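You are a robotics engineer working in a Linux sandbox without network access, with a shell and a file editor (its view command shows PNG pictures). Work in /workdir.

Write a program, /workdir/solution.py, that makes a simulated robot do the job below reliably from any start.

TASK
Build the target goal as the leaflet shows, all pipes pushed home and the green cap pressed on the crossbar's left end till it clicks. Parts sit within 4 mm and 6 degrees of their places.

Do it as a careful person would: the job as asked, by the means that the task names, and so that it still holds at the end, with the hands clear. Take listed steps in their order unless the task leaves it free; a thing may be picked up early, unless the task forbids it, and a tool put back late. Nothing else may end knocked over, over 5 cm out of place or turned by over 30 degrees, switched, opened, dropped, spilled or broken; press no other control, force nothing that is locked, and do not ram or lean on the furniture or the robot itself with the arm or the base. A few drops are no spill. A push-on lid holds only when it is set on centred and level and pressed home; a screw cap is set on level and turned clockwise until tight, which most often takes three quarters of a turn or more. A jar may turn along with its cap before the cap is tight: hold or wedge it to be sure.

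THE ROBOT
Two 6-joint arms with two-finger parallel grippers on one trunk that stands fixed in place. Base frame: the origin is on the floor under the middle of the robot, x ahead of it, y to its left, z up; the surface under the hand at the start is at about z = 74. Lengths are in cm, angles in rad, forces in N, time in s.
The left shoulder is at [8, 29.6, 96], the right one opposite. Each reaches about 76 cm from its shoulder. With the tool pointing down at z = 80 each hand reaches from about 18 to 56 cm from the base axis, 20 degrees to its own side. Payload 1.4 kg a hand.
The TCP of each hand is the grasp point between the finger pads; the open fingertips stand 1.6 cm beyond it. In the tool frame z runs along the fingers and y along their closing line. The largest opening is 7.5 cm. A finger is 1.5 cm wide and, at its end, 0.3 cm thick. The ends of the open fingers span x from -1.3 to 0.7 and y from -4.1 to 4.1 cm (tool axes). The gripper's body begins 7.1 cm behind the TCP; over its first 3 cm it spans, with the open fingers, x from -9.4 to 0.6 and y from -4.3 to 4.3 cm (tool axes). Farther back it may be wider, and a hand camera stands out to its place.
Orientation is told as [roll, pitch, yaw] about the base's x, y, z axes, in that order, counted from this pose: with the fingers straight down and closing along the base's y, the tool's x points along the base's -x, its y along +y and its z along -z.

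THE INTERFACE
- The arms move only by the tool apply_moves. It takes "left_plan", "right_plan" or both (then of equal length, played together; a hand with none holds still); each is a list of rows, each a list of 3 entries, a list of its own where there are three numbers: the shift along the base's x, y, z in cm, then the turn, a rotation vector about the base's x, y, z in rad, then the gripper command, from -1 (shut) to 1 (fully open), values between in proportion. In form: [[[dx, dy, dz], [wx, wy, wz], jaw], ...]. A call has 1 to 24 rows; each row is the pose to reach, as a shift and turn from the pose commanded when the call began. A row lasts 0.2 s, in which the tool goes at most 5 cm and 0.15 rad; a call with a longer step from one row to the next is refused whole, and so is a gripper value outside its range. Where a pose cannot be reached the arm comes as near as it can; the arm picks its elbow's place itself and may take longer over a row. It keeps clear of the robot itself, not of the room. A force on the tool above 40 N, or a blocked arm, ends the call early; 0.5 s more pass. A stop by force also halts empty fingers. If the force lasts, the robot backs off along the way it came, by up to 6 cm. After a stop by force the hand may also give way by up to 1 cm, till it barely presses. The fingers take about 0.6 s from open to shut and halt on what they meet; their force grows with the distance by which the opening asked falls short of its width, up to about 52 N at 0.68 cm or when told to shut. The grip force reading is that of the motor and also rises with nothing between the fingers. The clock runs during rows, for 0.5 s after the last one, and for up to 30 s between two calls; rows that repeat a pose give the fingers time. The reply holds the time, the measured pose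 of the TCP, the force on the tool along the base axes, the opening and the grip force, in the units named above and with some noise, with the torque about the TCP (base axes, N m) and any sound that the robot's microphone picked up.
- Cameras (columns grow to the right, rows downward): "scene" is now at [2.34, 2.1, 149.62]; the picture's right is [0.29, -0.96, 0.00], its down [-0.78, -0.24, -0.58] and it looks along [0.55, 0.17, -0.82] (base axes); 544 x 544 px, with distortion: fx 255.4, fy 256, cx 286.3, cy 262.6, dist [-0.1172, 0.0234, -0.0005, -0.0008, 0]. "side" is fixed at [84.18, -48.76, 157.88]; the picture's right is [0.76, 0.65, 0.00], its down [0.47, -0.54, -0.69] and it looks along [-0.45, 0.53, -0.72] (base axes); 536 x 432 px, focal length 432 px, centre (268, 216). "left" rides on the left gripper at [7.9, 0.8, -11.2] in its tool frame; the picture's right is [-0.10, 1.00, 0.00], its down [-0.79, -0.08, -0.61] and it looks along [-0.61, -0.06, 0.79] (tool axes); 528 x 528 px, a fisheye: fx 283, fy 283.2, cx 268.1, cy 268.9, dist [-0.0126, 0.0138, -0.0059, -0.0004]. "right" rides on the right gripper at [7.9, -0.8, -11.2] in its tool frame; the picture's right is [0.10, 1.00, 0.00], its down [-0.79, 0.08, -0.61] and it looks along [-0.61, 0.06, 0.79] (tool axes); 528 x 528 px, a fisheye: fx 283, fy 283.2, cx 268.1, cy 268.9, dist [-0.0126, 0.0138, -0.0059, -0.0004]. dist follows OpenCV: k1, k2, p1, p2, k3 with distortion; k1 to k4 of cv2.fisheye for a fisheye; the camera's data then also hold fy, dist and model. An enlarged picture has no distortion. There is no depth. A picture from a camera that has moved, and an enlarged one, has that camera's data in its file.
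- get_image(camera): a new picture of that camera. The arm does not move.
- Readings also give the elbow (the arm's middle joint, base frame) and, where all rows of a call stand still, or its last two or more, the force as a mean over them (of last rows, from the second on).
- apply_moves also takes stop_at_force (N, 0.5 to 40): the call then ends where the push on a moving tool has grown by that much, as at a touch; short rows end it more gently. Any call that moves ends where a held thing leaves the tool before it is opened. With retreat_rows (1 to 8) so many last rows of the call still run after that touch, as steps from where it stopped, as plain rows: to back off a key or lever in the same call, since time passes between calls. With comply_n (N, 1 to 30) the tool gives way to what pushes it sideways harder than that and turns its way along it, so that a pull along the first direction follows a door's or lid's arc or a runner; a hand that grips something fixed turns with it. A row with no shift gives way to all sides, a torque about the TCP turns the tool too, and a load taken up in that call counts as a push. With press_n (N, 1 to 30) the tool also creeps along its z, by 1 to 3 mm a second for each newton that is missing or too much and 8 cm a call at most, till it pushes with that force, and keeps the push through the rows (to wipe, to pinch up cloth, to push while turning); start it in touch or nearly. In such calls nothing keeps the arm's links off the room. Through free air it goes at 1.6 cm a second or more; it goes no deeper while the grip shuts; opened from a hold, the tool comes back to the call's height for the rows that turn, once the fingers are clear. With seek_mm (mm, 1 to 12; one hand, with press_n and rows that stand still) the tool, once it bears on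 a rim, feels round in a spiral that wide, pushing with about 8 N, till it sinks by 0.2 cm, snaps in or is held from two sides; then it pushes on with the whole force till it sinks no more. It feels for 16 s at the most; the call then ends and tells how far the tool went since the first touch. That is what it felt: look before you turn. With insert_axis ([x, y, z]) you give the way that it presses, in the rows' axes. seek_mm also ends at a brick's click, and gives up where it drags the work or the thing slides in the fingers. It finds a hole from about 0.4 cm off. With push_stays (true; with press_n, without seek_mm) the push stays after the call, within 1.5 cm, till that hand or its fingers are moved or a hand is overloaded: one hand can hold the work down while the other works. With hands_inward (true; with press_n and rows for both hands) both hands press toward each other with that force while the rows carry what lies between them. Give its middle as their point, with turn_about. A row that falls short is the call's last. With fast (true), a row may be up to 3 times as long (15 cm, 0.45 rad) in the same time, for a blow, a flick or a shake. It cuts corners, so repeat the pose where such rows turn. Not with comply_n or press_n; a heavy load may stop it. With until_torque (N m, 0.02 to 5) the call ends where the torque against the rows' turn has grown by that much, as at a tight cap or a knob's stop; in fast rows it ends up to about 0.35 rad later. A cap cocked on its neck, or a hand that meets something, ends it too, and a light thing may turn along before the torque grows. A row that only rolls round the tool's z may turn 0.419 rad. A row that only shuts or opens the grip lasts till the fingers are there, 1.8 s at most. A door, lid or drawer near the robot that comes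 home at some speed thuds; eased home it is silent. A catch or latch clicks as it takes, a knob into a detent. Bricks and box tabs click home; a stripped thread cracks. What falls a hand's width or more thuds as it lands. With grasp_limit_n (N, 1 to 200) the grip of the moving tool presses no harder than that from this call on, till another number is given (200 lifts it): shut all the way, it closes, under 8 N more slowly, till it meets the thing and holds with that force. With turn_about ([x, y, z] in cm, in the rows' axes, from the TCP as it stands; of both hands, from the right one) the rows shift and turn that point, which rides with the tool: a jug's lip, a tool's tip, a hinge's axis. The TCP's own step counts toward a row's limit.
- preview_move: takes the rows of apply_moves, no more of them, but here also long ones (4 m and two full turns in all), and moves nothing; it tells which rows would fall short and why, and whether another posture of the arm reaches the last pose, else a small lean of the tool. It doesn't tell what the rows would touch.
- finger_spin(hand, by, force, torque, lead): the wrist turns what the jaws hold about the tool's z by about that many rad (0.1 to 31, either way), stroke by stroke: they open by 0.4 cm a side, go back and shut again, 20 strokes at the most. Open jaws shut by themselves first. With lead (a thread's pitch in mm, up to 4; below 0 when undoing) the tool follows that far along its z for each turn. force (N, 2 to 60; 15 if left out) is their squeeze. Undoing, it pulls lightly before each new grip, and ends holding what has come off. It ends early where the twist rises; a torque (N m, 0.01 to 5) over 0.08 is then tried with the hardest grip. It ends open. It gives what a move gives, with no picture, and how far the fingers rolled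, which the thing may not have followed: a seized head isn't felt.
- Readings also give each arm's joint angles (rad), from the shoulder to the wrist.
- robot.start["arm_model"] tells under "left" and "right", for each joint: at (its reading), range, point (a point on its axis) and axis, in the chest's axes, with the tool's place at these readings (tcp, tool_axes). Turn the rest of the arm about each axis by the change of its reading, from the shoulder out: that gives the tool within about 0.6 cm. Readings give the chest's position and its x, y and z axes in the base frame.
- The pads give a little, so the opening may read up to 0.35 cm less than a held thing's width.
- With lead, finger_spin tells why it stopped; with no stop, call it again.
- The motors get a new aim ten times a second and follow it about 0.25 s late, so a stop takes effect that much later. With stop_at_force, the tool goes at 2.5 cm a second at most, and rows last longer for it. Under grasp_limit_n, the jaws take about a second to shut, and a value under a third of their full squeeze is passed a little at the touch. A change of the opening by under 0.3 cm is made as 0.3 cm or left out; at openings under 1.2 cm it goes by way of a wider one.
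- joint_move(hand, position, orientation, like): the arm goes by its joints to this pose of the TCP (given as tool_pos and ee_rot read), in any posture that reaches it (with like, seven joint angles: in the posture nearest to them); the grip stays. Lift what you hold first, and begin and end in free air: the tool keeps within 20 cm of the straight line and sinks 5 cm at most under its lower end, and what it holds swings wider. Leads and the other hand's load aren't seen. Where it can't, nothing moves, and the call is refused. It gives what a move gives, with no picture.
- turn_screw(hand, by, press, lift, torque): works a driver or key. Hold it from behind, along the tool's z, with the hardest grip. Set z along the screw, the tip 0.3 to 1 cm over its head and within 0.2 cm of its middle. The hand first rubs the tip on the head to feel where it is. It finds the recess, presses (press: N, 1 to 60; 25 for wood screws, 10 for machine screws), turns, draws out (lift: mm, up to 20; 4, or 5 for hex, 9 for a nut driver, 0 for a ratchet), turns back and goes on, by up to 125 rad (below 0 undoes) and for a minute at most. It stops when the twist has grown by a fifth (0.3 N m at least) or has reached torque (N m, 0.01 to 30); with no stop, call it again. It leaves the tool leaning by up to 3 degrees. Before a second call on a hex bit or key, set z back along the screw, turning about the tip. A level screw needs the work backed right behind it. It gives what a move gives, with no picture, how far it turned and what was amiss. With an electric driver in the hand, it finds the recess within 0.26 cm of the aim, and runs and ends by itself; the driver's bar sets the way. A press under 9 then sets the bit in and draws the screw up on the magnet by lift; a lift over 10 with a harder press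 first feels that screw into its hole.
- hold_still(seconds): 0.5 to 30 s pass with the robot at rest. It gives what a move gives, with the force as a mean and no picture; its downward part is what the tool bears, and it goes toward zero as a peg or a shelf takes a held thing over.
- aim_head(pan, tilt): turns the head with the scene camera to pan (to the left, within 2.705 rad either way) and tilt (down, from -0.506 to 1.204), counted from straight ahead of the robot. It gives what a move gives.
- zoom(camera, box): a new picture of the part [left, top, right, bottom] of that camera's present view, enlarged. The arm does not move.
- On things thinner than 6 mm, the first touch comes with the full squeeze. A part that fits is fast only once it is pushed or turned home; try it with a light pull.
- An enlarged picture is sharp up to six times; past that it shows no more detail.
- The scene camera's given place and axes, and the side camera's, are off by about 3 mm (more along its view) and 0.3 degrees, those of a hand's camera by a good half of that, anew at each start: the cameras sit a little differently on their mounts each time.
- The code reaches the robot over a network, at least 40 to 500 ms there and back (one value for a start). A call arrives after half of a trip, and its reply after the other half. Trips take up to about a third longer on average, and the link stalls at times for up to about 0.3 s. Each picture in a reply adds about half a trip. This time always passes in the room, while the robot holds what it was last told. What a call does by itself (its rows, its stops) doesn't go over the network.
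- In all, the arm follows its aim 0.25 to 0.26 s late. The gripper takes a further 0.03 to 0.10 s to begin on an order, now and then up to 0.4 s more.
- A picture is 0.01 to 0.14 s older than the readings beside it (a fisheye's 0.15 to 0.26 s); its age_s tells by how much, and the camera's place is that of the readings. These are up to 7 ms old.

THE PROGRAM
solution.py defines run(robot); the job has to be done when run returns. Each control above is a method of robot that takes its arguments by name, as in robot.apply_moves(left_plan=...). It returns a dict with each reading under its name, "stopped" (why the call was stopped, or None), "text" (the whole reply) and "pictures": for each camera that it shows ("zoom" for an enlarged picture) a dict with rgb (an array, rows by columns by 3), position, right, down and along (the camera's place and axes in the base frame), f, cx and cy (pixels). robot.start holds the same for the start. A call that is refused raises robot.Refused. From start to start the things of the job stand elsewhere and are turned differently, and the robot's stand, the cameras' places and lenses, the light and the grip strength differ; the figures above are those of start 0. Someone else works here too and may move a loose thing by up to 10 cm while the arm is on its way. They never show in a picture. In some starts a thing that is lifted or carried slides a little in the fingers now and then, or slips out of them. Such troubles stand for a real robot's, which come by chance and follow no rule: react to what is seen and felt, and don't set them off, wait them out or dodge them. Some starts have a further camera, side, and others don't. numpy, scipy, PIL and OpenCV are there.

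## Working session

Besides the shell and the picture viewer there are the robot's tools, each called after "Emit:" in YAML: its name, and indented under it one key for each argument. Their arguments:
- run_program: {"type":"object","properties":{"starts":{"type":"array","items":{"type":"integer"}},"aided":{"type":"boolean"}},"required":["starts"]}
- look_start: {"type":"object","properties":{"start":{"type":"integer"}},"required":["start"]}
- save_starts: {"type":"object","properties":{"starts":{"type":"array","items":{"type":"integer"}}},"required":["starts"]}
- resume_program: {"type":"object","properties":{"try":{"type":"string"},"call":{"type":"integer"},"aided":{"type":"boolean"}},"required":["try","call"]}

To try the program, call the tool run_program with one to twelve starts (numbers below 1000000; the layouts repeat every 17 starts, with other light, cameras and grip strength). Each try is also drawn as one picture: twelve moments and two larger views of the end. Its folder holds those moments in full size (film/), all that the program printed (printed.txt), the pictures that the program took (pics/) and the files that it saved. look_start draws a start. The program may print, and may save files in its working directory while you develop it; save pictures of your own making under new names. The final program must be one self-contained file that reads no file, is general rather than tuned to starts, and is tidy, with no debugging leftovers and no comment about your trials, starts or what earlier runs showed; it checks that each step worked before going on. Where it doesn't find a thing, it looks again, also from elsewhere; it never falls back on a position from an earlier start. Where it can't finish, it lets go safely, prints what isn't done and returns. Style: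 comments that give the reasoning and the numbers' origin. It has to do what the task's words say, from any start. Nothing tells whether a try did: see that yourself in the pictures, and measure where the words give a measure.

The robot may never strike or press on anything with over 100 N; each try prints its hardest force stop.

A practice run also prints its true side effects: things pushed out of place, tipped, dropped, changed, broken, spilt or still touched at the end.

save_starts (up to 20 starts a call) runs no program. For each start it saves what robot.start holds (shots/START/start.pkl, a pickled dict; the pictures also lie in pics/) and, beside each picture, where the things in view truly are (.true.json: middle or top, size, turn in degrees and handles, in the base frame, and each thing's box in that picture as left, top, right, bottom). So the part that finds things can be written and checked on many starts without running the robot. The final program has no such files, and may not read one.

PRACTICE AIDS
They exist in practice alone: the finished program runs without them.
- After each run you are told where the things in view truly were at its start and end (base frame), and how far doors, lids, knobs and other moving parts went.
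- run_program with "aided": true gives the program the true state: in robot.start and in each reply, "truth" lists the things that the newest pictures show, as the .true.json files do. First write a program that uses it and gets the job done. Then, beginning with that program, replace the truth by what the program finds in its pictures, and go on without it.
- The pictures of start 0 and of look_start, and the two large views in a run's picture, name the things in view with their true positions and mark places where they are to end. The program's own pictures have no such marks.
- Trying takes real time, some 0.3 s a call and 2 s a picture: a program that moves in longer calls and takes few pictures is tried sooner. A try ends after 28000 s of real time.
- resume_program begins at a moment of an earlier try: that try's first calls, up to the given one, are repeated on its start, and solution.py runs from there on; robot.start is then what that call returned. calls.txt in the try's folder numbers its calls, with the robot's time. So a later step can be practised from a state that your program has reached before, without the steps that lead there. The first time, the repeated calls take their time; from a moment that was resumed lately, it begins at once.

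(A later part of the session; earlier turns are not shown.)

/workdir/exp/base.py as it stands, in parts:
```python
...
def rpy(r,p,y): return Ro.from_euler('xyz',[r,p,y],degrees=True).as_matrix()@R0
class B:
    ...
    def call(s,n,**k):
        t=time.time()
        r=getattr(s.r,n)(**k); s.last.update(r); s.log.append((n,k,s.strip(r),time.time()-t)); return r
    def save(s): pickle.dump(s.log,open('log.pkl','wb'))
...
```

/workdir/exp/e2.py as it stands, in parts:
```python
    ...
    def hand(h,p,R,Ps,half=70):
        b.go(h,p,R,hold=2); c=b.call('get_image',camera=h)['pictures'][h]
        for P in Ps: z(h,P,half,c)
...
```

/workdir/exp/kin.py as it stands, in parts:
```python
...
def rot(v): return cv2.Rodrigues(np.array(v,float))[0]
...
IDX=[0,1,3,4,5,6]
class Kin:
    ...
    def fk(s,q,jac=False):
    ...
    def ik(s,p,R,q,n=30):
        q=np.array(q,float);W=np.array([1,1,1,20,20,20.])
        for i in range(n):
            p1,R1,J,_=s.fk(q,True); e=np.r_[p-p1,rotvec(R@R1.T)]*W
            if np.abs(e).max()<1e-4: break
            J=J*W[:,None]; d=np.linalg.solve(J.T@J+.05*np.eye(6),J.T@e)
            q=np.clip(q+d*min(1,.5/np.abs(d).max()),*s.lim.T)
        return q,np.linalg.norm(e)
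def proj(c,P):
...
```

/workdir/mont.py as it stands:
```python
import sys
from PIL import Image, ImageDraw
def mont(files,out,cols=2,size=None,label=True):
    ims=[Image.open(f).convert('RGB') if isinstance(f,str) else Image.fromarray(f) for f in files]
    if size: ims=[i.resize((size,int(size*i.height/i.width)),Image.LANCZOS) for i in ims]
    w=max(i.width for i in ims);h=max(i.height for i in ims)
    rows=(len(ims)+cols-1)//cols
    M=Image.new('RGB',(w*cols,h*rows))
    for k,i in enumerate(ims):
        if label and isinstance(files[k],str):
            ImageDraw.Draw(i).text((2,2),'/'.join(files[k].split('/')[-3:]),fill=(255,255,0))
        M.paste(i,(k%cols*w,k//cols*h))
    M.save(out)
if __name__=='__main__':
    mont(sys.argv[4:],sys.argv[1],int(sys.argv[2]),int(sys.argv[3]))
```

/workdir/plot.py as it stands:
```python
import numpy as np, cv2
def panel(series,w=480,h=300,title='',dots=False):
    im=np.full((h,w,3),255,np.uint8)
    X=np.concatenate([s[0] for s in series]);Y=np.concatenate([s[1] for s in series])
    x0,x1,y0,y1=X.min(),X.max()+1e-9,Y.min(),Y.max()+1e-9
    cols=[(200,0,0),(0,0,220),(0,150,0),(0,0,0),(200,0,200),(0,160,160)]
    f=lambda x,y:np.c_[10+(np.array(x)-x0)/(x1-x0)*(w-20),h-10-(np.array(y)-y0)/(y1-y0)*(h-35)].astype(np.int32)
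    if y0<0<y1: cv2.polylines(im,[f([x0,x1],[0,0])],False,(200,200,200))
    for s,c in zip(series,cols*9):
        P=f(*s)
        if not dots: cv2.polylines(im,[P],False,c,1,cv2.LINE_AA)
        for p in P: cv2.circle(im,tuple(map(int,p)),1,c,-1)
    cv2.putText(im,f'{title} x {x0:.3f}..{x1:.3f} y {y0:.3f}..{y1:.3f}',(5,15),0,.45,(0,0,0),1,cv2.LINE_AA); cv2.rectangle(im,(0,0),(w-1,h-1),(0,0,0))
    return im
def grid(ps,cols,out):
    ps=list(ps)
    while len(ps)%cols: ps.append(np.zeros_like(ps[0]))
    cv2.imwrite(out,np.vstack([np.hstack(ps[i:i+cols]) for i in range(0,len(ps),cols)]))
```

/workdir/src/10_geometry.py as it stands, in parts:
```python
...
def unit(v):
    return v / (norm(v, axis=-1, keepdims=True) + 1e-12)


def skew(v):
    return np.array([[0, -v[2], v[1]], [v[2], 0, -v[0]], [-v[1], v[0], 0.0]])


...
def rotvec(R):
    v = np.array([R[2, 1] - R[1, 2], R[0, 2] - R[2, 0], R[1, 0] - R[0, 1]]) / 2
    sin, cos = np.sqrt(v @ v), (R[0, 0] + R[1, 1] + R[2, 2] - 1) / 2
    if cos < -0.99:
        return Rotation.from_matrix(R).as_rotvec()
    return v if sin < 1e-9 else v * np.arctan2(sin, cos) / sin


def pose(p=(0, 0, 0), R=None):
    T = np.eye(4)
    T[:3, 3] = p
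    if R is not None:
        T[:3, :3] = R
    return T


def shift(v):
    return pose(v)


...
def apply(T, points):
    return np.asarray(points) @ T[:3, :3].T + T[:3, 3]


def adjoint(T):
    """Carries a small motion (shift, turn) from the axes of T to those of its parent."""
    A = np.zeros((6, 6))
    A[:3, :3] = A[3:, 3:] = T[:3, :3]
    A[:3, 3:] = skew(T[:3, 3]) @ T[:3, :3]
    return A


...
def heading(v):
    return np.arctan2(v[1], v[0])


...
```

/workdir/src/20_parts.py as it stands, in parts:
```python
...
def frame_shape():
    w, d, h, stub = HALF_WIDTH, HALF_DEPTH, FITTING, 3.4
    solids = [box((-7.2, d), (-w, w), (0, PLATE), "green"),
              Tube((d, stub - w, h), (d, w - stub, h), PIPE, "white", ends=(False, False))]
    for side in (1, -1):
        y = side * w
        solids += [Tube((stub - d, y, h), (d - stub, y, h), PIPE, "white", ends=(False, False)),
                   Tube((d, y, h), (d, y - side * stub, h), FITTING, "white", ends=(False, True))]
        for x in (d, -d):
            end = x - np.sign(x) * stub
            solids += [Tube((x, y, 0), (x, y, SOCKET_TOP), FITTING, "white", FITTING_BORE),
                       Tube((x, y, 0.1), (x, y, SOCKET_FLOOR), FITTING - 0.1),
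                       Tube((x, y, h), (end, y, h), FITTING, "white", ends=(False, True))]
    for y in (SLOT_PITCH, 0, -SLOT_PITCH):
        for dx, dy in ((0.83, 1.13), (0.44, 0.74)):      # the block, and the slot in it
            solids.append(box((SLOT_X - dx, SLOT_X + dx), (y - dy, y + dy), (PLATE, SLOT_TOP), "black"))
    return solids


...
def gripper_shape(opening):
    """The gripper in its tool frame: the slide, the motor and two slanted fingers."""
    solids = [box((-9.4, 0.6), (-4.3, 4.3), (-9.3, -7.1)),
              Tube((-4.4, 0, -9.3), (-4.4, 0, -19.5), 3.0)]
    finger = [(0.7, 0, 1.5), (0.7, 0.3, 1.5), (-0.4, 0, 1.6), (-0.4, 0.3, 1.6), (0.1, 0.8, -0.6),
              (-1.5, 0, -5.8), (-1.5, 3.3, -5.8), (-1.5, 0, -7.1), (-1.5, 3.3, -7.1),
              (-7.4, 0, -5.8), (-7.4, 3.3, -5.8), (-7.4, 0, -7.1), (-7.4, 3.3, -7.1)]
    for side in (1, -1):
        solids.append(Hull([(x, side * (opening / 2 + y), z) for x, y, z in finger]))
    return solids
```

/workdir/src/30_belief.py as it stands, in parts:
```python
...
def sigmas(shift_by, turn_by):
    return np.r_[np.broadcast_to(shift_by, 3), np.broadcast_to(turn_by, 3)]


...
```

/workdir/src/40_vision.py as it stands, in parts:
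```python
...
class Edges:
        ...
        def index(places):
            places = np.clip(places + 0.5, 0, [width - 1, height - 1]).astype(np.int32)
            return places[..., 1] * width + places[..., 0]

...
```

View /workdir/tmp/a.png

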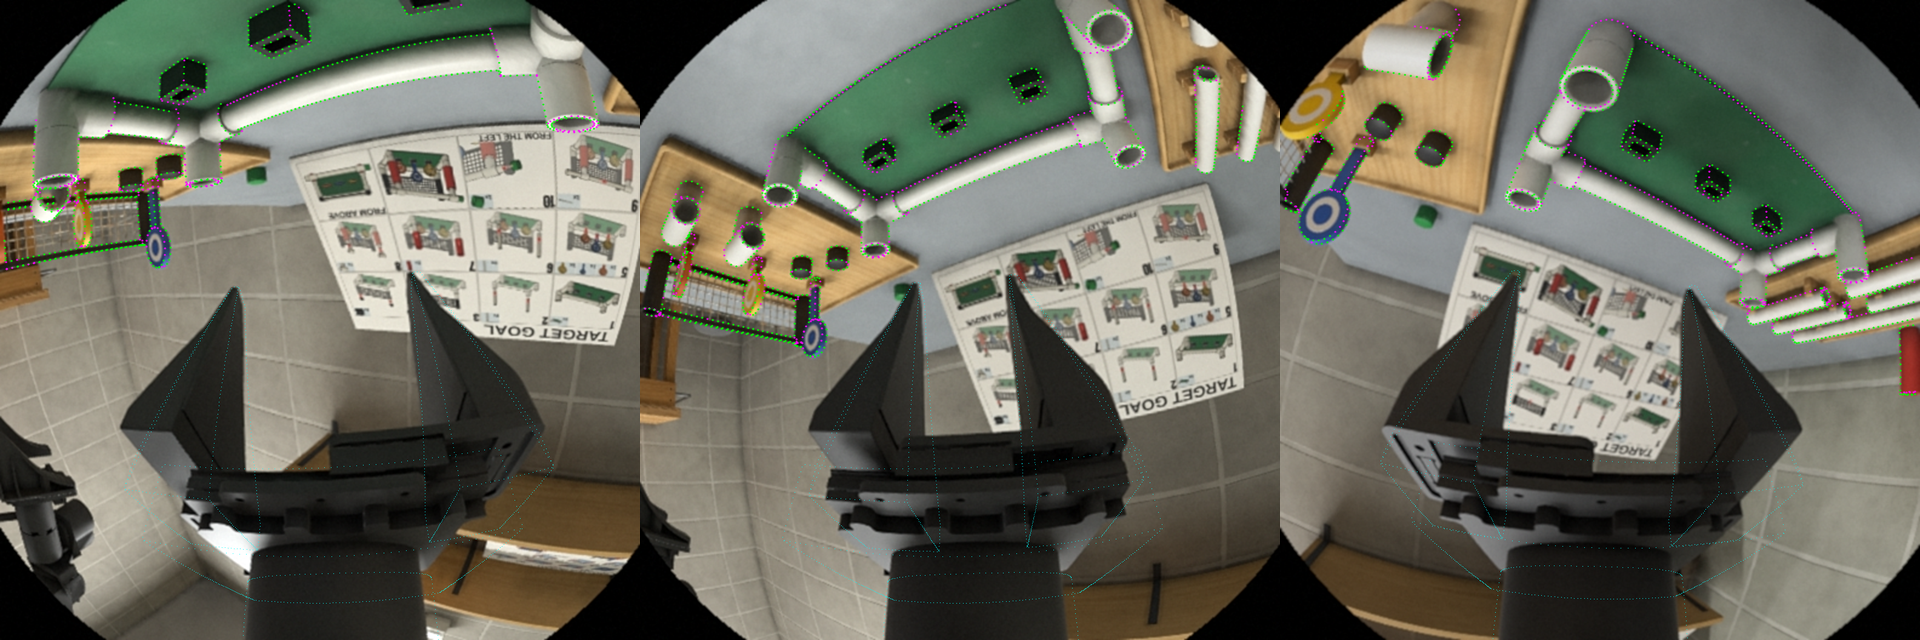

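```bash
cd /workdir; cat > src/45_kinematics.py <<'E'
# ======================================================================================
# The arms' kinematics.
# ======================================================================================

JOINTS = [0, 1, 3, 4, 5, 6]          # the third of the seven listed joints is a dummy
DOWN = np.diag([-1.0, 1.0, -1.0])    # tool axes with the fingers straight down


def tool_axes(yaw=0.0, pitch=0.0, roll=0.0):
    """A negative pitch points the fingers forward."""
    return rot(Z * yaw) @ rot(Y * pitch) @ rot(X * roll) @ DOWN


class Chain:
    def __init__(self, model, chest):
        self.zero = np.array(model["at"])[JOINTS]
        self.low, self.high = np.array(model["range"])[JOINTS].T
        self.points = apply(chest, np.array(model["point"])[JOINTS])
        self.axes = unit(np.array(model["axis"])[JOINTS]) @ chest[:3, :3].T
        axes = Rotation.from_matrix(np.array(model["tool_axes"]).T).as_matrix()
        self.tool = chest @ pose(model["tcp"], axes)
        self.cross = np.array([skew(a) for a in self.axes])
        self.cross2 = self.cross @ self.cross

    def links(self, q):
        """The tool's pose, and a point on each joint's axis with its direction."""
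        angle = (q - self.zero)[:, None, None]
        T = np.zeros((6, 4, 4))
        T[:, :3, :3] = np.sin(angle) * self.cross + (1 - np.cos(angle)) * self.cross2
        T[:, :3, 3] = -(T[:, :3, :3] @ self.points[:, :, None])[..., 0]
        T += np.eye(4)
        for i in range(1, 6):
            T[i] = T[i - 1] @ T[i]
        points = (T[:, :3, :3] @ self.points[:, :, None])[..., 0] + T[:, :3, 3]
        return T[5] @ self.tool, points, (T[:, :3, :3] @ self.axes[:, :, None])[..., 0]

    def forward(self, q):
        return self.links(q)[0]

    def jacobian(self, q):
        """The tool's pose, and its shift and turn per turn of each joint."""
        T, points, axes = self.links(q)
        a, r = axes.T, (T[:3, 3] - points).T
        return T, np.vstack([a[[1, 2, 0]] * r[[2, 0, 1]] - a[[2, 0, 1]] * r[[1, 2, 0]], a])

    def inverse(self, goal, q, margin=0.0):
        """Joint angles near q for a tool pose, and by about how many cm they miss it."""
        weight = np.array([1, 1, 1, 20, 20, 20.0])
        for _ in range(30):
            T, J = self.jacobian(q)
            error = np.concatenate([goal[:3, 3] - T[:3, 3], rotvec(goal[:3, :3] @ T[:3, :3].T)]) * weight
            J = J * weight[:, None]
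            step = np.linalg.solve(J.T @ J + 0.05 * np.eye(6), J.T @ error)
            last, q = q, np.clip(q + step / max(1, 2 * np.abs(step).max()), self.low + margin, self.high - margin)
            if np.abs(q - last).max() < 1e-4:
                break
        return q, norm(error)

    def solve(self, goal, margin=0.06):
        """Joint angles, elbow up, that reach a pose with room to spare; else None."""
        wrist = apply(goal, (-4.4, 0, -16.7)) - self.points[0]
        seed = np.array([heading(wrist) * self.axes[0, 2], 0.4, 1.5, 0.5, np.pi / 2, 0.0])
        q, miss = self.inverse(goal, seed, margin)
        return q if miss < 0.05 and q[2] > 0.25 else None    # a straight elbow steers badly


E
python3 - <<'E'
import re
s=open('/workdir/src/20_parts.py').read()
a=s.index('    finger = [');b=s.index('    for side in (1, -1):\n        solids.append(Hull')
s=s[:a]+'''    finger = [(0.6, 0, 1.5), (0.6, 0.3, 1.5), (-0.4, 0, 1.6), (-0.4, 0.3, 1.6),
              (-1.5, 0, -7.1), (0.4, 2.6, -6.1), (0.4, 2.6, -7.1),
              (-7.4, 0, -6.1), (-7.4, 0, -7.1), (-8.4, 2.6, -6.1), (-8.4, 2.6, -7.1)]
'''+s[b:]
open('/workdir/src/20_parts.py','w').write(s)
E
cat > tmp/reg.py <<'E'
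import sys; sys.path.insert(0,'/workdir')
from dev import *
for run in ['runs/005_start10','runs/005_start8']:
  st,res=pickle.load(open(run+'/hand.pkl','rb'))
  for h in('left','right'):
    ch=Chain(st['arm_model'][h],shift(96*Z)); R=[r for r in res if r[0]==h and r[4]>.55]
    for use in [('off','tool'),('off','tool','sag'),('off','tool','sag','base'),('off','tool','sag','play'),('off','tool','sag','play','gain'),('off','tool','sag','play','gain','base')]:
        A=[];b=[];prev=R[0][1];sg=np.zeros(6)
        for _,q,Tr,T,s,dbt in R:
            _,J=ch.jacobian(q); _,P,ax=ch.links(q)
            cm=[(P[2]+P[1])/2,(P[3]+P[2])/2,P[3],P[4],apply(Tr,(-4.4,0,-11))];ms=[1.4,1,.4,.4,1.];first=[1,2,2,3,5]
            tau=np.array([sum(m*np.cross(c-P[j],-Z)@ax[j] for c,m,f in zip(cm,ms,first) if f>=j) for j in range(6)])*.098
            sg=np.where(np.abs(q-prev)>.004,np.sign(q-prev),sg);prev=q
            M=dict(off=(J,.05),tool=(np.kron(np.eye(2),Tr[:3,:3]),sigmas(.5,.03)),sag=(J*tau,.005),base=(adjoint(shift(P[0]-Tr[:3,3])),sigmas(.5,.01)),play=(J*sg,.003),gain=(J*(q-ch.zero),.01))
            A.append(np.hstack([M[k][0] for k in use]));S=np.concatenate([np.broadcast_to(M[k][1],6) for k in use]);b.append(np.r_[T[:3,3]-Tr[:3,3],rotvec(T[:3,:3]@Tr[:3,:3].T)])
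        W=np.tile(1/sigmas(.05,.002),len(b));A=np.vstack(A);b=np.concatenate(b)
        x=np.linalg.solve((A*W[:,None]**2).T@A+np.diag(1/S**2),A.T@(W**2*b)); r=(b-A@x).reshape(-1,6)
        print(run[-2:],h,use,np.sqrt((r**2).mean(0))*sigmas(1,1/DEG))
    for k,v in zip(use,x.reshape(-1,6)): print('     ',k,v*(sigmas(1,1/DEG) if k in('tool','base') else 1/DEG))
E
python3 tmp/reg.py
```

```text
10 left ('off', 'tool') [0.148 0.126 0.151 0.439 0.267 0.277]
10 left ('off', 'tool', 'sag') [0.143 0.127 0.09  0.411 0.249 0.218]
10 left ('off', 'tool', 'sag', 'base') [0.127 0.116 0.07  0.293 0.217 0.172]
10 left ('off', 'tool', 'sag', 'play') [0.115 0.12  0.083 0.368 0.226 0.212]
10 left ('off', 'tool', 'sag', 'play', 'gain') [0.107 0.111 0.08  0.331 0.238 0.189]
10 left ('off', 'tool', 'sag', 'play', 'gain', 'base') [0.098 0.095 0.063 0.25  0.167 0.13 ]
      off [-0.167 -0.317 -1.507 -1.519  0.583 -0.991]
      tool [-0.172  0.068  0.075  0.139 -0.356 -0.046]
      sag [ 0.     0.096  0.279 -0.61   0.255 -0.002]
      play [-0.135 -0.044 -0.017 -0.087 -0.089 -0.071]
      gain [ 0.112 -0.579 -0.143 -0.807 -0.352 -0.139]
      base [-0.68  -0.231 -0.129 -0.223 -0.671 -0.169]
10 right ('off', 'tool') [0.107 0.119 0.144 0.145 0.227 0.14 ]
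10 right ('off', 'tool', 'sag') [0.07  0.116 0.077 0.16  0.184 0.135]
10 right ('off', 'tool', 'sag', 'base') [0.06  0.107 0.063 0.129 0.151 0.13 ]
10 right ('off', 'tool', 'sag', 'play') [0.053 0.06  0.063 0.158 0.155 0.142]
10 right ('off', 'tool', 'sag', 'play', 'gain') [0.056 0.057 0.059 0.156 0.15  0.122]
10 right ('off', 'tool', 'sag', 'play', 'gain', 'base') [0.046 0.053 0.048 0.117 0.121 0.087]
      off [-0.034  0.411  0.15   0.775 -0.882 -3.08 ]
      tool [-0.001  0.028  0.105 -0.058  0.239 -0.982]
      sag [ 0.     0.018  0.033  0.611 -0.506  0.002]
      play [-0.16  -0.044  0.006 -0.057 -0.073 -0.053]
      gain [ 0.294 -0.135 -0.112  0.203 -0.516  0.005]
      base [ 0.515 -0.002 -0.226  0.087 -0.824  0.025]
t8 left ('off', 'tool') [0.104 0.115 0.073 0.178 0.242 0.275]
t8 left ('off', 'tool', 'sag') [0.093 0.109 0.065 0.156 0.208 0.227]
t8 left ('off', 'tool', 'sag', 'base') [0.084 0.105 0.064 0.084 0.188 0.146]
t8 left ('off', 'tool', 'sag', 'play') [0.073 0.065 0.056 0.168 0.176 0.21 ]
t8 left ('off', 'tool', 'sag', 'play', 'gain') [0.076 0.063 0.055 0.16  0.183 0.2  ]
t8 left ('off', 'tool', 'sag', 'play', 'gain', 'base') [0.065 0.061 0.054 0.084 0.157 0.095]
      off [ 0.734  1.43  -0.527  0.063  2.198  0.957]
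      tool [ 0.114  0.145 -0.314 -0.239 -0.229 -0.513]
      sag [ 0.    -0.048  0.122  0.271  0.236 -0.002]
      play [-0.143 -0.027  0.024 -0.043 -0.111 -0.077]
      gain [ 0.033  0.431 -0.139 -0.136 -0.286 -0.16 ]
      base [ 0.304  0.035 -0.03  -0.108 -1.132  0.011]
t8 right ('off', 'tool') [0.133 0.123 0.193 0.221 0.245 0.223]
t8 right ('off', 'tool', 'sag') [0.087 0.118 0.11  0.264 0.218 0.218]
t8 right ('off', 'tool', 'sag', 'base') [0.053 0.097 0.075 0.124 0.129 0.12 ]
t8 right ('off', 'tool', 'sag', 'play') [0.073 0.07  0.101 0.251 0.193 0.205]
t8 right ('off', 'tool', 'sag', 'play', 'gain') [0.069 0.069 0.091 0.243 0.191 0.195]
t8 right ('off', 'tool', 'sag', 'play', 'gain', 'base') [0.041 0.054 0.062 0.11  0.104 0.09 ]
      off [0.331 0.629 0.367 1.227 1.011 2.753]
      tool [ 0.136  0.174 -0.115 -0.104 -0.054  1.179]
      sag [ 0.     0.029  0.06   0.775 -0.466 -0.002]
      play [-0.145 -0.052 -0.016 -0.054 -0.042 -0.066]
      gain [ 0.478  0.097  0.031  0.359 -0.381 -0.014]
      base [ 0.926 -0.163 -0.218 -0.012 -1.516  0.035]
```

```bash
cd /workdir; cat > tmp/k.py <<'E'
import sys; sys.path.insert(0,'/workdir')
from dev import *
for run in ['runs/005_start10','runs/005_start8']:
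  st,res=pickle.load(open(run+'/hand.pkl','rb')); o=pickle.load(open(run+'/joint.pkl','rb'))
  for h in('left','right'):
    ch=Chain(st['arm_model'][h],shift(96*Z))
    qc,qi,q,F=[np.array([x[h][k] for x in o]) for k in range(4)]
    tau=np.array([-ch.jacobian(a)[1].T@(f*sigmas(.01,1)) for a,f in zip(q,F)]); e=qc-q
    print(h,'ik-q',(qi-q).mean(0)*1e3,(qi-q).std(0)*1e3)
    fitp=np.array([np.polyfit(e[:,j],tau[:,j],1) for j in range(6)]); print('  kp',fitp[:,0],'b',fitp[:,1],'res',(tau-e*fitp[:,0]-fitp[:,1]).std(0))
    dq=np.diff(q,axis=0);dc=np.diff(qc,axis=0);e1=e[1:]
    for lo,hi in((.001,.0035),(.0035,.009),(.009,.02),(.02,.04)):
        print('  step',hi,' '.join('%5.1f±%.1f/%5.1f±%.1f'%tuple(1e3*f(e1[(s*dc[:,j]>lo)&(s*dc[:,j]<hi)&(s*dq[:,j]>max(.001,.5*lo))&(s*e[:-1,j]>.005),j]) for s in(1,-1) for f in(np.mean,np.std)) for j in range(6)))
    print('  still',[round(1e3*dq[dc[:,j]==0,j].std(),1) for j in range(6)])
    if run[-1]=='8': T,P,A=ch.links(np.array([0,0,np.pi/2,0,np.pi/2,0]));print(T[:3],np.c_[P,A])
E
python3 tmp/k.py
```

```text
left ik-q [-0.154  0.069 -0.183  0.135 -0.021 -0.145] [0.686 0.989 1.211 1.204 0.921 0.867]
  kp [12.576  5.633 23.926  3.301  0.614  2.082] b [-0.015 -0.058 -0.047 -0.042  0.001 -0.001] res [0.198 0.281 0.294 0.287 0.101 0.035]
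  step 0.0035   8.0±1.4/ -7.4±1.7  18.2±2.3/-26.6±3.2  11.4±3.0/-15.8±2.7  15.4±2.0/-15.9±2.3  14.2±2.1/-12.5±2.8  14.1±2.5/-13.2±2.8
  step 0.009   9.2±2.2/ -6.2±1.9  18.4±2.6/-28.2±2.6  16.7±3.7/-16.7±2.8  16.3±3.4/-15.1±2.8  15.2±1.7/-12.4±1.4  15.8±3.0/-11.0±2.1
  step 0.02  10.4±1.9/ -5.6±1.6  18.1±2.3/-29.0±1.6  13.5±4.2/-18.9±2.8  19.3±2.8/-18.2±3.4  19.0±2.0/-13.5±2.0  17.4±2.1/-12.0±1.6
  step 0.04   8.4±1.9/ -3.6±3.0  14.8±2.6/-26.3±3.6  17.0±3.9/-18.0±2.4  20.5±2.1/-20.7±4.0  19.7±2.3/-15.3±1.5  19.6±1.8/-15.9±2.1
  still [np.float64(1.4), np.float64(2.0), np.float64(2.4), np.float64(3.2), np.float64(3.1), np.float64(3.0)]
right ik-q [-0.024  0.165 -0.375  0.265 -0.154 -0.077] [0.87  0.767 0.979 1.348 1.387 0.771]
  kp [18.065 12.811 25.837  2.722 -0.799  2.045] b [-0.008 -0.048  0.031 -0.035 -0.003  0.002] res [0.199 0.28  0.257 0.233 0.095 0.035]
  step 0.0035   8.3±1.9/ -7.8±2.2  15.2±1.5/-18.5±1.9  11.6±2.5/-19.6±2.7  20.0±3.0/-20.1±4.5  13.3±3.0/-12.7±2.9  13.1±2.3/-14.1±1.8
  step 0.009   7.7±2.0/ -8.0±1.1  15.6±1.5/-17.2±1.4  13.9±2.4/-21.4±2.1  17.6±3.1/-21.5±2.8  14.7±2.5/-16.2±3.2  13.7±3.1/-16.0±1.8
  step 0.02   8.6±2.4/ -8.4±2.1  17.8±1.4/-18.3±1.9  15.1±2.4/-22.3±1.8  21.1±4.7/-21.1±3.9  14.8±3.5/-17.6±3.4  15.5±1.9/-17.4±1.6
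  step 0.04   7.3±2.6/ -6.4±1.1  16.3±2.4/-16.2±2.4  12.9±4.3/-21.6±2.3  25.7±1.9/-27.5±3.4  18.6±2.4/-20.2±3.0  17.5±0.5/-18.0±0.8
  still [np.float64(1.8), np.float64(1.5), np.float64(2.0), np.float64(3.1), np.float64(3.6), np.float64(2.6)]
left ik-q [ 0.187 -0.159 -0.092  0.018  0.062  0.177] [0.713 0.986 1.224 1.158 0.975 0.893]
  kp [10.504  5.763 24.42   1.096 -0.035  1.874] b [-0.026 -0.034 -0.032 -0.042  0.009 -0.002] res [0.187 0.265 0.305 0.3   0.09  0.035]
  step 0.0035   7.3±1.4/ -6.0±1.4  17.2±3.2/-25.9±3.4  11.3±2.3/-14.5±2.7  12.4±2.7/-12.9±2.9  14.3±2.1/-10.1±1.9  11.5±2.1/-11.0±2.7
  step 0.009   8.0±1.7/ -6.2±1.6  15.8±3.4/-25.9±4.1  14.9±3.1/-16.1±3.3  13.8±2.0/-11.3±3.0  14.5±1.9/-11.2±1.8  14.1±2.1/-10.2±1.7
  step 0.02   8.2±1.0/ -6.3±0.0  18.3±2.8/-28.3±1.6  15.6±5.2/-15.0±4.0  16.8±3.1/-15.1±3.0  17.5±2.1/-13.7±1.9  16.6±1.5/-11.0±2.8
  step 0.04   7.3±1.8/ -3.7±2.5  16.5±3.4/-26.9±3.9  15.4±4.4/-18.7±3.2  18.7±1.6/-19.3±2.8  19.6±1.7/-14.0±1.4  19.4±1.2/-14.1±3.4
  still [np.float64(1.2), np.float64(2.7), np.float64(2.8), np.float64(3.1), np.float64(2.9), np.float64(2.6)]
[[ -0.     -0.      1.     56.535]
 [  0.      1.      0.     30.005]
 [ -1.      0.     -0.    123.992]] [[  6.     30.     91.91    0.      0.     -1.   ]
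 [  7.999  29.992  96.     -0.      1.      0.   ]
 [  8.008  29.995 122.4    -0.      1.      0.   ]
 [ 32.504  29.993 128.394  -0.      1.      0.   ]
 [ 39.903  29.996 132.341   0.      0.      1.   ]
 [ 43.434  30.001 128.395  -1.     -0.      0.   ]]
right ik-q [ 0.002  0.101  0.153 -0.373 -0.071 -0.026] [0.858 0.778 0.987 1.368 1.439 0.738]
  kp [17.987 12.007 25.833  3.143 -0.33   1.759] b [ 0.004 -0.05   0.011 -0.028 -0.009  0.004] res [0.207 0.281 0.263 0.238 0.099 0.035]
  step 0.0035   6.7±2.0/ -6.8±2.6  14.4±1.9/-17.8±1.5  13.3±2.3/-19.2±2.7  15.0±2.5/-18.7±2.8  10.1±2.9/-11.9±3.4  13.7±2.4/-14.1±2.0
  step 0.009   6.3±2.4/ -6.7±2.7  16.0±2.3/-16.0±2.9  13.5±2.0/-21.6±2.9  13.1±3.0/-19.2±4.1  11.1±1.6/-13.6±2.6  14.8±1.8/-16.9±2.7
  step 0.02   7.9±2.3/ -8.2±2.1  15.7±1.8/-17.7±2.5  15.5±3.0/-22.9±3.1  14.9±2.7/-22.5±2.7  12.5±2.8/-13.8±2.6  16.1±2.4/-17.3±2.3
  step 0.04   7.1±2.1/ -5.0±1.7  15.8±1.8/-16.1±3.2  14.4±2.4/-22.9±2.9  22.4±2.9/-25.9±3.8  15.1±3.4/-16.8±5.0  17.8±1.5/-19.7±0.9
  still [np.float64(1.6), np.float64(1.2), np.float64(1.7), np.float64(3.7), np.float64(3.4), np.float64(2.3)]
[[ -0.      0.      1.     56.526]
 [  0.      1.     -0.    -30.002]
 [ -1.      0.     -0.    124.   ]] [[  6.    -30.     91.91    0.      0.      1.   ]
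 [  7.998 -30.001  96.      0.      1.     -0.   ]
 [  8.003 -29.999 122.398   0.      1.      0.   ]
 [ 32.498 -30.    128.401   0.      1.     -0.   ]
 [ 39.895 -30.003 132.348  -0.      0.     -1.   ]
 [ 43.428 -30.004 128.399   1.     -0.     -0.   ]]
```

```bash
cd /workdir; cat > tmp/k.py <<'E'
import sys; sys.path.insert(0,'/workdir')
from dev import *
ps=[]
for run in ['runs/005_start10']:
  st,res=pickle.load(open(run+'/hand.pkl','rb')); o=pickle.load(open(run+'/joint.pkl','rb'))
  for h in('left',):
    qc,qi,q,F=[np.array([x[h][k] for x in o]) for k in range(4)]
    e=qc-q;t=np.arange(len(q))
    for j in (0,2,4):
        k=slice(110,200); ps.append(panel([(t[k],qc[k,j]),(t[k],q[k,j]),(t[k],qi[k,j])],w=1100,h=400))
        ps.append(panel([(e[:,j],(qi-q)[:,j])],w=400,h=400,dots=True))
    print(np.round(qi[:30,0]/DEG,2),np.round(q[:30,0]/DEG,2))
grid(ps,2,'tmp/a.png')
E
python3 tmp/k.py
```

```text
[16.44 16.48 16.6  16.68 16.66 16.69 16.9  16.9  17.42 17.41 17.69 17.88 17.98 18.26 18.33 18.54 18.71 18.88 18.96 19.21 19.2  19.14 19.15 18.92 18.9  18.86 18.85 18.85 18.45 18.42] [16.39 16.5  16.62 16.67 16.67 16.67 16.9  16.9  17.42 17.42 17.7  17.88 17.99 18.22 18.28 18.62 18.68 18.91 18.91 19.19 19.19 19.08 19.08 18.91 18.91 18.91 18.91 18.91 18.51 18.39]
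```

View /workdir/tmp/a.png

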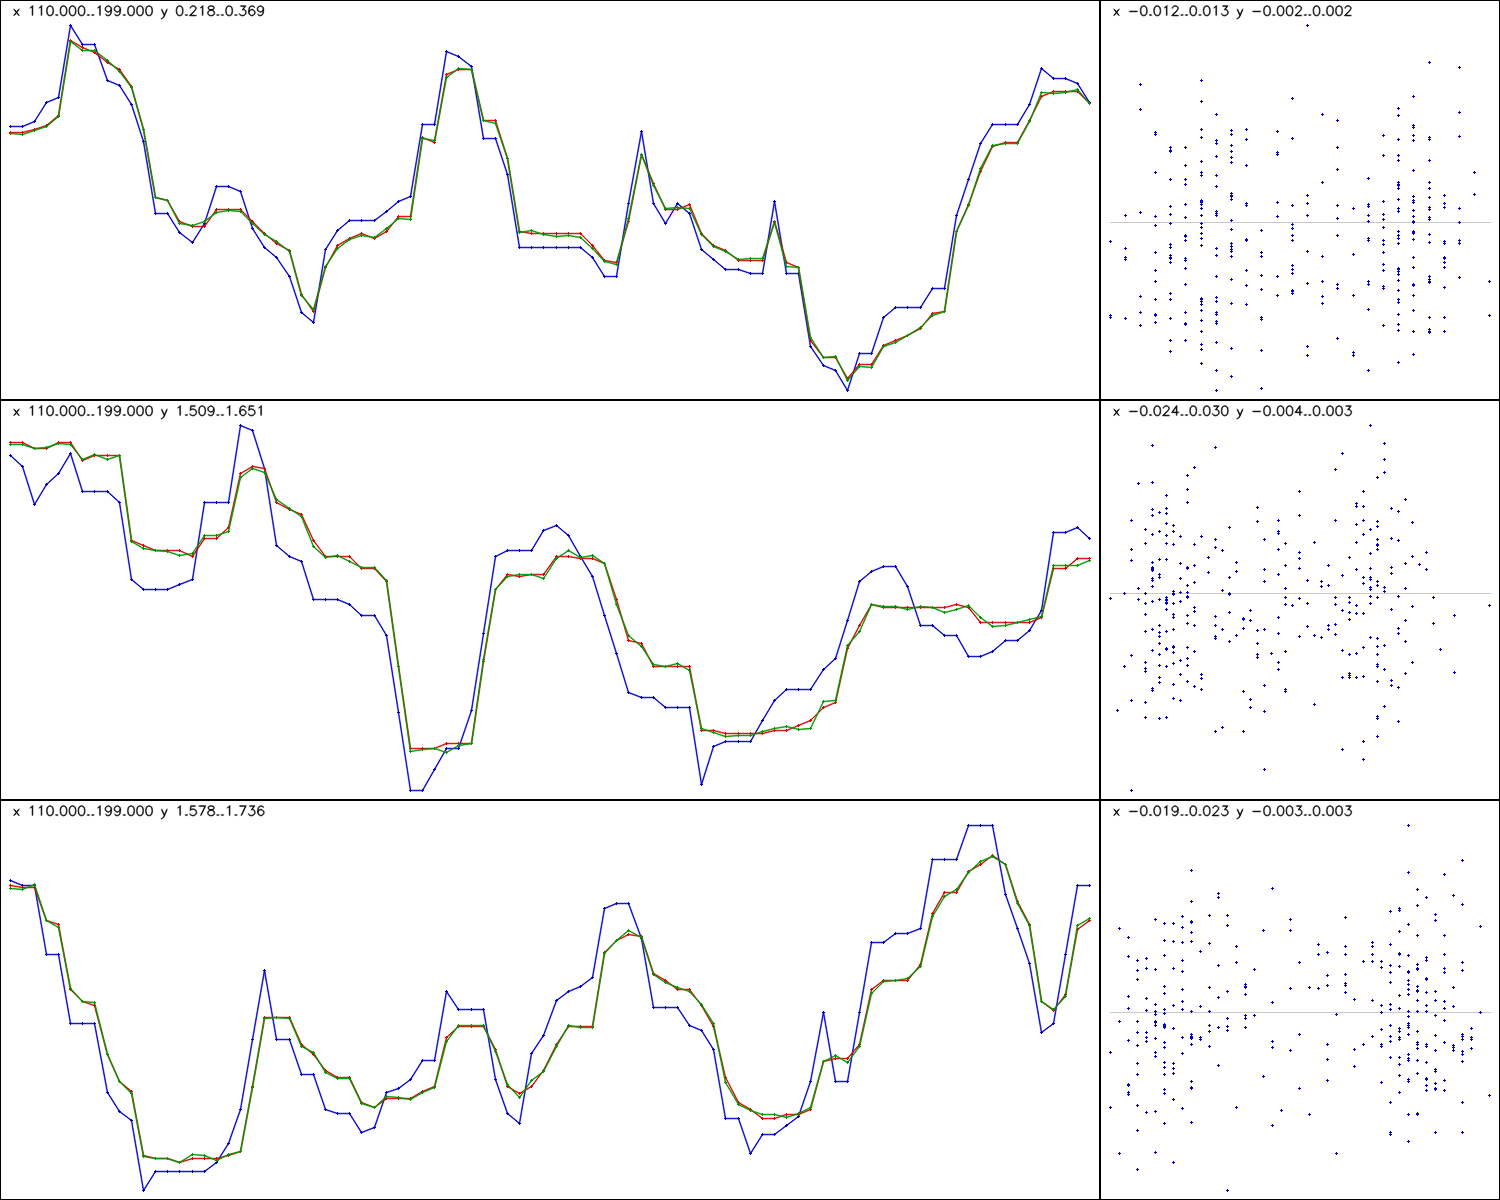

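```bash
cd /workdir; cat > exp/e4.py <<'E'
def run(robot):
    b=B(robot)
    K={h:Kin(robot.start,h) for h in('left','right')}
    qc={h:K[h].q0.copy() for h in K}
    def goq(h,q,jaw,hold=0,n=None):
        p0,Ra=K[h].fk(qc[h]);p1,R1=K[h].fk(q)
        n=n or int(max(np.linalg.norm(p1-p0)/2.5,np.linalg.norm(rotvec(R1@Ra.T))/.1))+1
        rows=[]
        for i in range(n):
            p,R=K[h].fk(qc[h]+(q-qc[h])*(i+1)/n); rows.append([list(p-p0),list(rotvec(R@Ra.T)),jaw])
        qc[h]=q.copy()
        r=b.call('apply_moves',**{h+'_plan':rows+[rows[-1]]*hold})
        if r['stopped']: print('STOP',r['stopped'])
        return r
    def go(h,p,R,jaw,**k): return goq(h,K[h].ik(np.array(p,float),R,qc[h])[0],jaw,**k)
    kp=np.array([80,80,80,10,10,10.])
    try:
      for p,R in [([35,12,0],rpy(0,-20,-30)),([40,10,0],rpy(0,-45,-10))]:
        p=np.array(p,float); go('left',p+[0,0,90],R,-1); go('left',p+[0,0,77],R,-1); go('left',p+[0,0,75],R,-1,n=5)
        q0=np.array(b.last['left_joint angles'])[IDX]; J=K['left'].fk(q0,True)[2]
        for F in [3,6,10,15,20,25,30,20,10,0]:
            r=goq('left',q0+J[2]*-F*.01/kp,-1,hold=3,n=4); q=np.array(r['left_joint angles'])[IDX]
            Jn=K['left'].fk(q,True)[2]
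            print(F,r['left_tool_pos'],r['left_mean force'],'e',qc['left']-q,'tau',-Jn[:3].T@np.array(r['left_mean force'])*.01,'dq',q-q0)
        go('left',p+[0,0,90],R,-1,hold=2); print('free',qc['left']-np.array(b.last['left_joint angles'])[IDX])
      go('left',[36,8,102],rpy(0,-55,-90),1); go('right',[36,-20,102],rpy(0,0,0),1)
      for y in(-10,-6,-3,0,2):
          r=go('right',[36,y,102],rpy(0,0,0),1 if y<-4 else -1,hold=4); print(y,r['right_tool_pos'],r['left_tool_pos'],[k for k in r if k not in robot.start])
          if y==-6:
              c=b.call('get_image',camera='left')['pictures']['left']; u=proj(c,b.pose('right')[0]+[3,0,3])[0].astype(int).tolist()
              b.call('zoom',camera='left',box=[u[0]-80,u[1]-80,u[0]+80,u[1]+80])
      go('right',[36,-10,102],rpy(0,0,0),1)
      go('left',[36,14,112],rpy(0,-55,-90),1,hold=4); c=b.call('get_image',camera='left')['pictures']['left']; u=proj(c,b.pose('right')[0]+[3,0,3])[0].astype(int).tolist()
      b.call('zoom',camera='left',box=[u[0]-60,u[1]-60,u[0]+60,u[1]+60])
      go('right',[20,-35,103],rpy(0,0,0),1);go('left',[20,35,103],rpy(0,0,0),1)
      b.call('get_image',camera='scene');b.call('get_image',camera='side')
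    finally: b.save()
E
cat exp/base.py exp/kin.py exp/e4.py > solution.py
```

```text
(no output)
```

Emit:
run_program:
  starts: [0]
  aided: true

```text
start 0: the program crashed; ended at 48 s after 24 calls; force stops 0; side effects: none; picture: runs/006_start0/film.png
truly, at the start (base frame, cm): goal frame middle [54.4, 10.5, 76.9], turned -85.0 degrees; long pipe middle [36.3, 37.6, 76.9], turned -90.0 degrees; short pipe middle [54.8, 37.6, 76.9], turned -90.0 degrees; post pad middle [35.1, 54.7, 79.5], turned -30.0 degrees; tee fitting middle [31.8, -13.0, 77.3], turned -90.0 degrees; slip cap middle [46.3, -13.0, 75.7], turned -90.0 degrees; long pipe middle [36.3, 32.1, 76.9], turned -90.0 degrees; short pipe middle [54.8, 32.1, 76.9], turned -90.0 degrees; post pad middle [56.9, 49.9, 80.1], turned -101.0 degrees; tee fitting middle [39.3, -13.0, 77.3], turned -90.0 degrees; slip cap middle [51.7, -12.4, 75.7], turned 61.0 degrees; net panel middle [44.8, -28.5, 78.6], turned 0.0 degrees; yellow target middle [44.8, -21.5, 78.4], turned -90.0 degrees; blue target middle [54.8, -21.5, 80.4], turned -90.0 degrees; orange target middle [34.8, -21.5, 78.4], turned -90.0 degrees; crossbar middle [44.8, 43.1, 76.9], turned -90.0 degrees
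truly, at the end (base frame, cm): goal frame middle [54.4, 10.5, 76.9], turned -85.0 degrees; long pipe middle [36.3, 37.6, 76.9], turned -90.0 degrees; short pipe middle [54.8, 37.6, 76.9], turned -90.0 degrees; post pad middle [35.1, 54.7, 79.5], turned -30.0 degrees; tee fitting middle [31.8, -13.0, 77.3], turned -90.0 degrees; slip cap middle [46.3, -13.0, 75.7], turned -90.0 degrees; long pipe middle [36.3, 32.1, 76.9], turned -90.0 degrees; short pipe middle [54.8, 32.1, 76.9], turned -90.0 degrees; post pad middle [56.9, 49.9, 80.1], turned -101.0 degrees; tee fitting middle [39.3, -13.0, 77.3], turned -90.0 degrees; slip cap middle [51.7, -12.4, 75.7], turned 61.0 degrees; net panel middle [44.8, -28.5, 78.6], turned 0.0 degrees; yellow target middle [44.8, -21.5, 78.4], turned -90.0 degrees; blue target middle [54.8, -21.5, 80.4], turned -90.0 degrees; orange target middle [34.8, -21.5, 78.4], turned -90.0 degrees; crossbar middle [44.8, 43.1, 76.9], turned -90.0 degrees
02  0.001] tau [ 0.067  6.752  4.108  0.757 -0.038  0.008] dq [-0.002  0.01   0.009  0.018  0.003 -0.002]
30 [34.36, 12.83, 75.07] [0.15, -0.58, 25.19] e [ 0.003  0.106  0.063  0.111 -0.002  0.001] tau [-0.139  7.94   4.875  0.9    0.065 -0.02 ] dq [-0.003  0.016  0.014  0.021  0.003 -0.002]
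20 [34.78, 12.51, 75.38] [-1.4, 0.04, 21.22] e [ 0.002  0.073  0.042  0.072 -0.002 -0.001] tau [-0.233  6.466  3.55   0.463  0.113 -0.03 ] dq [-0.002  0.009  0.009  0.016  0.003  0.   ]
10 [34.9, 12.36, 75.48] [-1.16, 0.23, 13.05] e [ 0.     0.034  0.019  0.033 -0.001 -0.   ] tau [-0.139  3.936  2.064  0.226  0.071 -0.018] dq [0.    0.007 0.007 0.011 0.001 0.   ]
0 [34.97, 12.27, 75.57] [-1.02, 0.71, 4.11] e [ 0.    -0.005 -0.007 -0.009  0.    -0.002] tau [ 0.025  1.061  0.266 -0.14  -0.01   0.005] dq [0.    0.005 0.007 0.009 0.    0.002]
free [ 0.011 -0.018 -0.012  0.012  0.002 -0.009]
3 [40.19, 10.06, 75.49] [0.29, 0.21, 1.17] e [ 0.001  0.014  0.009  0.026 -0.006  0.002] tau [ 0.13   0.461  0.327  0.171 -0.084  0.012] dq [-0.001  0.     0.     0.013 -0.002 -0.002]
6 [39.79, 10.31, 75.17] [0.97, 0.41, 3.86] e [ 0.001  0.026  0.016  0.047 -0.014  0.004] tau [ 0.33   1.54   1.136  0.585 -0.239  0.028] dq [-0.001  0.002  0.002  0.03  -0.002 -0.004]
10 [39.76, 10.39, 75.12] [1.78, 0.01, 5.54] e [ 0.003  0.045  0.028  0.095 -0.024  0.006] tau [ 0.352  2.343  1.911  0.972 -0.287  0.019] dq [-0.003  0.002  0.002  0.034 -0.003 -0.006]
15 [39.58, 10.46, 74.98] [0.27, 0.58, 13.37] e [ 0.001  0.066  0.043  0.155 -0.037  0.006] tau [ 0.247  4.879  3.013  1.574 -0.472  0.038] dq [-0.001  0.005  0.002  0.039 -0.003 -0.006]
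20 [39.31, 10.68, 74.75] [0.73, 0.28, 16.55] e [ 0.001  0.089  0.051  0.216 -0.05   0.006] tau [ 0.234  6.1    3.921  2.034 -0.555  0.034] dq [-0.001  0.005  0.009  0.042 -0.003 -0.006]
25 [39.16, 10.81, 74.52] [-0.78, 0.63, 22.64] e [ 0.003  0.108  0.066  0.279 -0.064  0.009] tau [ 0.06   7.969  4.605  2.413 -0.668  0.048] dq [-0.003  0.01   0.009  0.044 -0.002 -0.009]
Traceback (most recent call last):
  File "solution.py", line 87, in run
    print(F,r['left_tool_pos'],r['left_mean force'],'e',qc['left']-q,'tau',-Jn[:3].T@np.array(r['left_mean force'])*.01,'dq',q-q0)
                               ~^^^^^^^^^^^^^^^^^^^
KeyError: 'left_mean force'
```

```bash
cd /workdir; d=$(ls -d runs/* | tail -1); head -14 $d/printed.txt; python3 mont.py tmp/a.png 3 528 $(ls $d/pics/*.png | tail -6)
```

```text
3 [35.42, 12.04, 75.8] [-0.05, 0.06, 0.41] e [ 0.     0.01   0.003  0.016  0.    -0.002] tau [ 0.009  0.118  0.051 -0.    -0.004  0.001] dq [ 0.     0.002  0.005 -0.003  0.     0.002]
6 [35.16, 12.22, 75.72] [0.08, 0.0, 0.49] e [ 0.002  0.022  0.01   0.019  0.    -0.   ] tau [ 0.014  0.172  0.128  0.036 -0.007  0.002] dq [-0.002  0.002  0.005  0.007  0.     0.   ]
10 [34.91, 12.42, 75.5] [0.69, -0.14, 4.57] e [ 0.002  0.034  0.019  0.032 -0.001 -0.   ] tau [ 0.081  1.593  1.183  0.332 -0.039  0.008] dq [-0.002  0.007  0.007  0.012  0.001  0.   ]
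15 [34.86, 12.43, 75.46] [0.47, -0.59, 9.39] e [ 0.     0.054  0.029  0.054 -0.    -0.   ] tau [-0.087  3.131  2.136  0.52   0.045 -0.014] dq [0.    0.007 0.009 0.012 0.001 0.   ]
20 [34.82, 12.48, 75.4] [0.78, -0.47, 14.7] e [ 0.002  0.073  0.042  0.074 -0.002  0.001] tau [ 0.001  4.848  3.237  0.752 -0.003 -0.002] dq [-0.002  0.009  0.009  0.014  0.003 -0.002]
25 [34.67, 12.59, 75.35] [0.14, 0.15, 21.35] e [ 0.002  0.092  0.055  0.092 -0.002  0.001] tau [ 0.067  6.752  4.108  0.757 -0.038  0.008] dq [-0.002  0.01   0.009  0.018  0.003 -0.002]
30 [34.36, 12.83, 75.07] [0.15, -0.58, 25.19] e [ 0.003  0.106  0.063  0.111 -0.002  0.001] tau [-0.139  7.94   4.875  0.9    0.065 -0.02 ] dq [-0.003  0.016  0.014  0.021  0.003 -0.002]
20 [34.78, 12.51, 75.38] [-1.4, 0.04, 21.22] e [ 0.002  0.073  0.042  0.072 -0.002 -0.001] tau [-0.233  6.466  3.55   0.463  0.113 -0.03 ] dq [-0.002  0.009  0.009  0.016  0.003  0.   ]
10 [34.9, 12.36, 75.48] [-1.16, 0.23, 13.05] e [ 0.     0.034  0.019  0.033 -0.001 -0.   ] tau [-0.139  3.936  2.064  0.226  0.071 -0.018] dq [0.    0.007 0.007 0.011 0.001 0.   ]
0 [34.97, 12.27, 75.57] [-1.02, 0.71, 4.11] e [ 0.    -0.005 -0.007 -0.009  0.    -0.002] tau [ 0.025  1.061  0.266 -0.14  -0.01   0.005] dq [0.    0.005 0.007 0.009 0.    0.002]
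free [ 0.011 -0.018 -0.012  0.012  0.002 -0.009]
3 [40.19, 10.06, 75.49] [0.29, 0.21, 1.17] e [ 0.001  0.014  0.009  0.026 -0.006  0.002] tau [ 0.13   0.461  0.327  0.171 -0.084  0.012] dq [-0.001  0.     0.     0.013 -0.002 -0.002]
6 [39.79, 10.31, 75.17] [0.97, 0.41, 3.86] e [ 0.001  0.026  0.016  0.047 -0.014  0.004] tau [ 0.33   1.54   1.136  0.585 -0.239  0.028] dq [-0.001  0.002  0.002  0.03  -0.002 -0.004]
10 [39.76, 10.39, 75.12] [1.78, 0.01, 5.54] e [ 0.003  0.045  0.028  0.095 -0.024  0.006] tau [ 0.352  2.343  1.911  0.972 -0.287  0.019] dq [-0.003  0.002  0.002  0.034 -0.003 -0.006]
```

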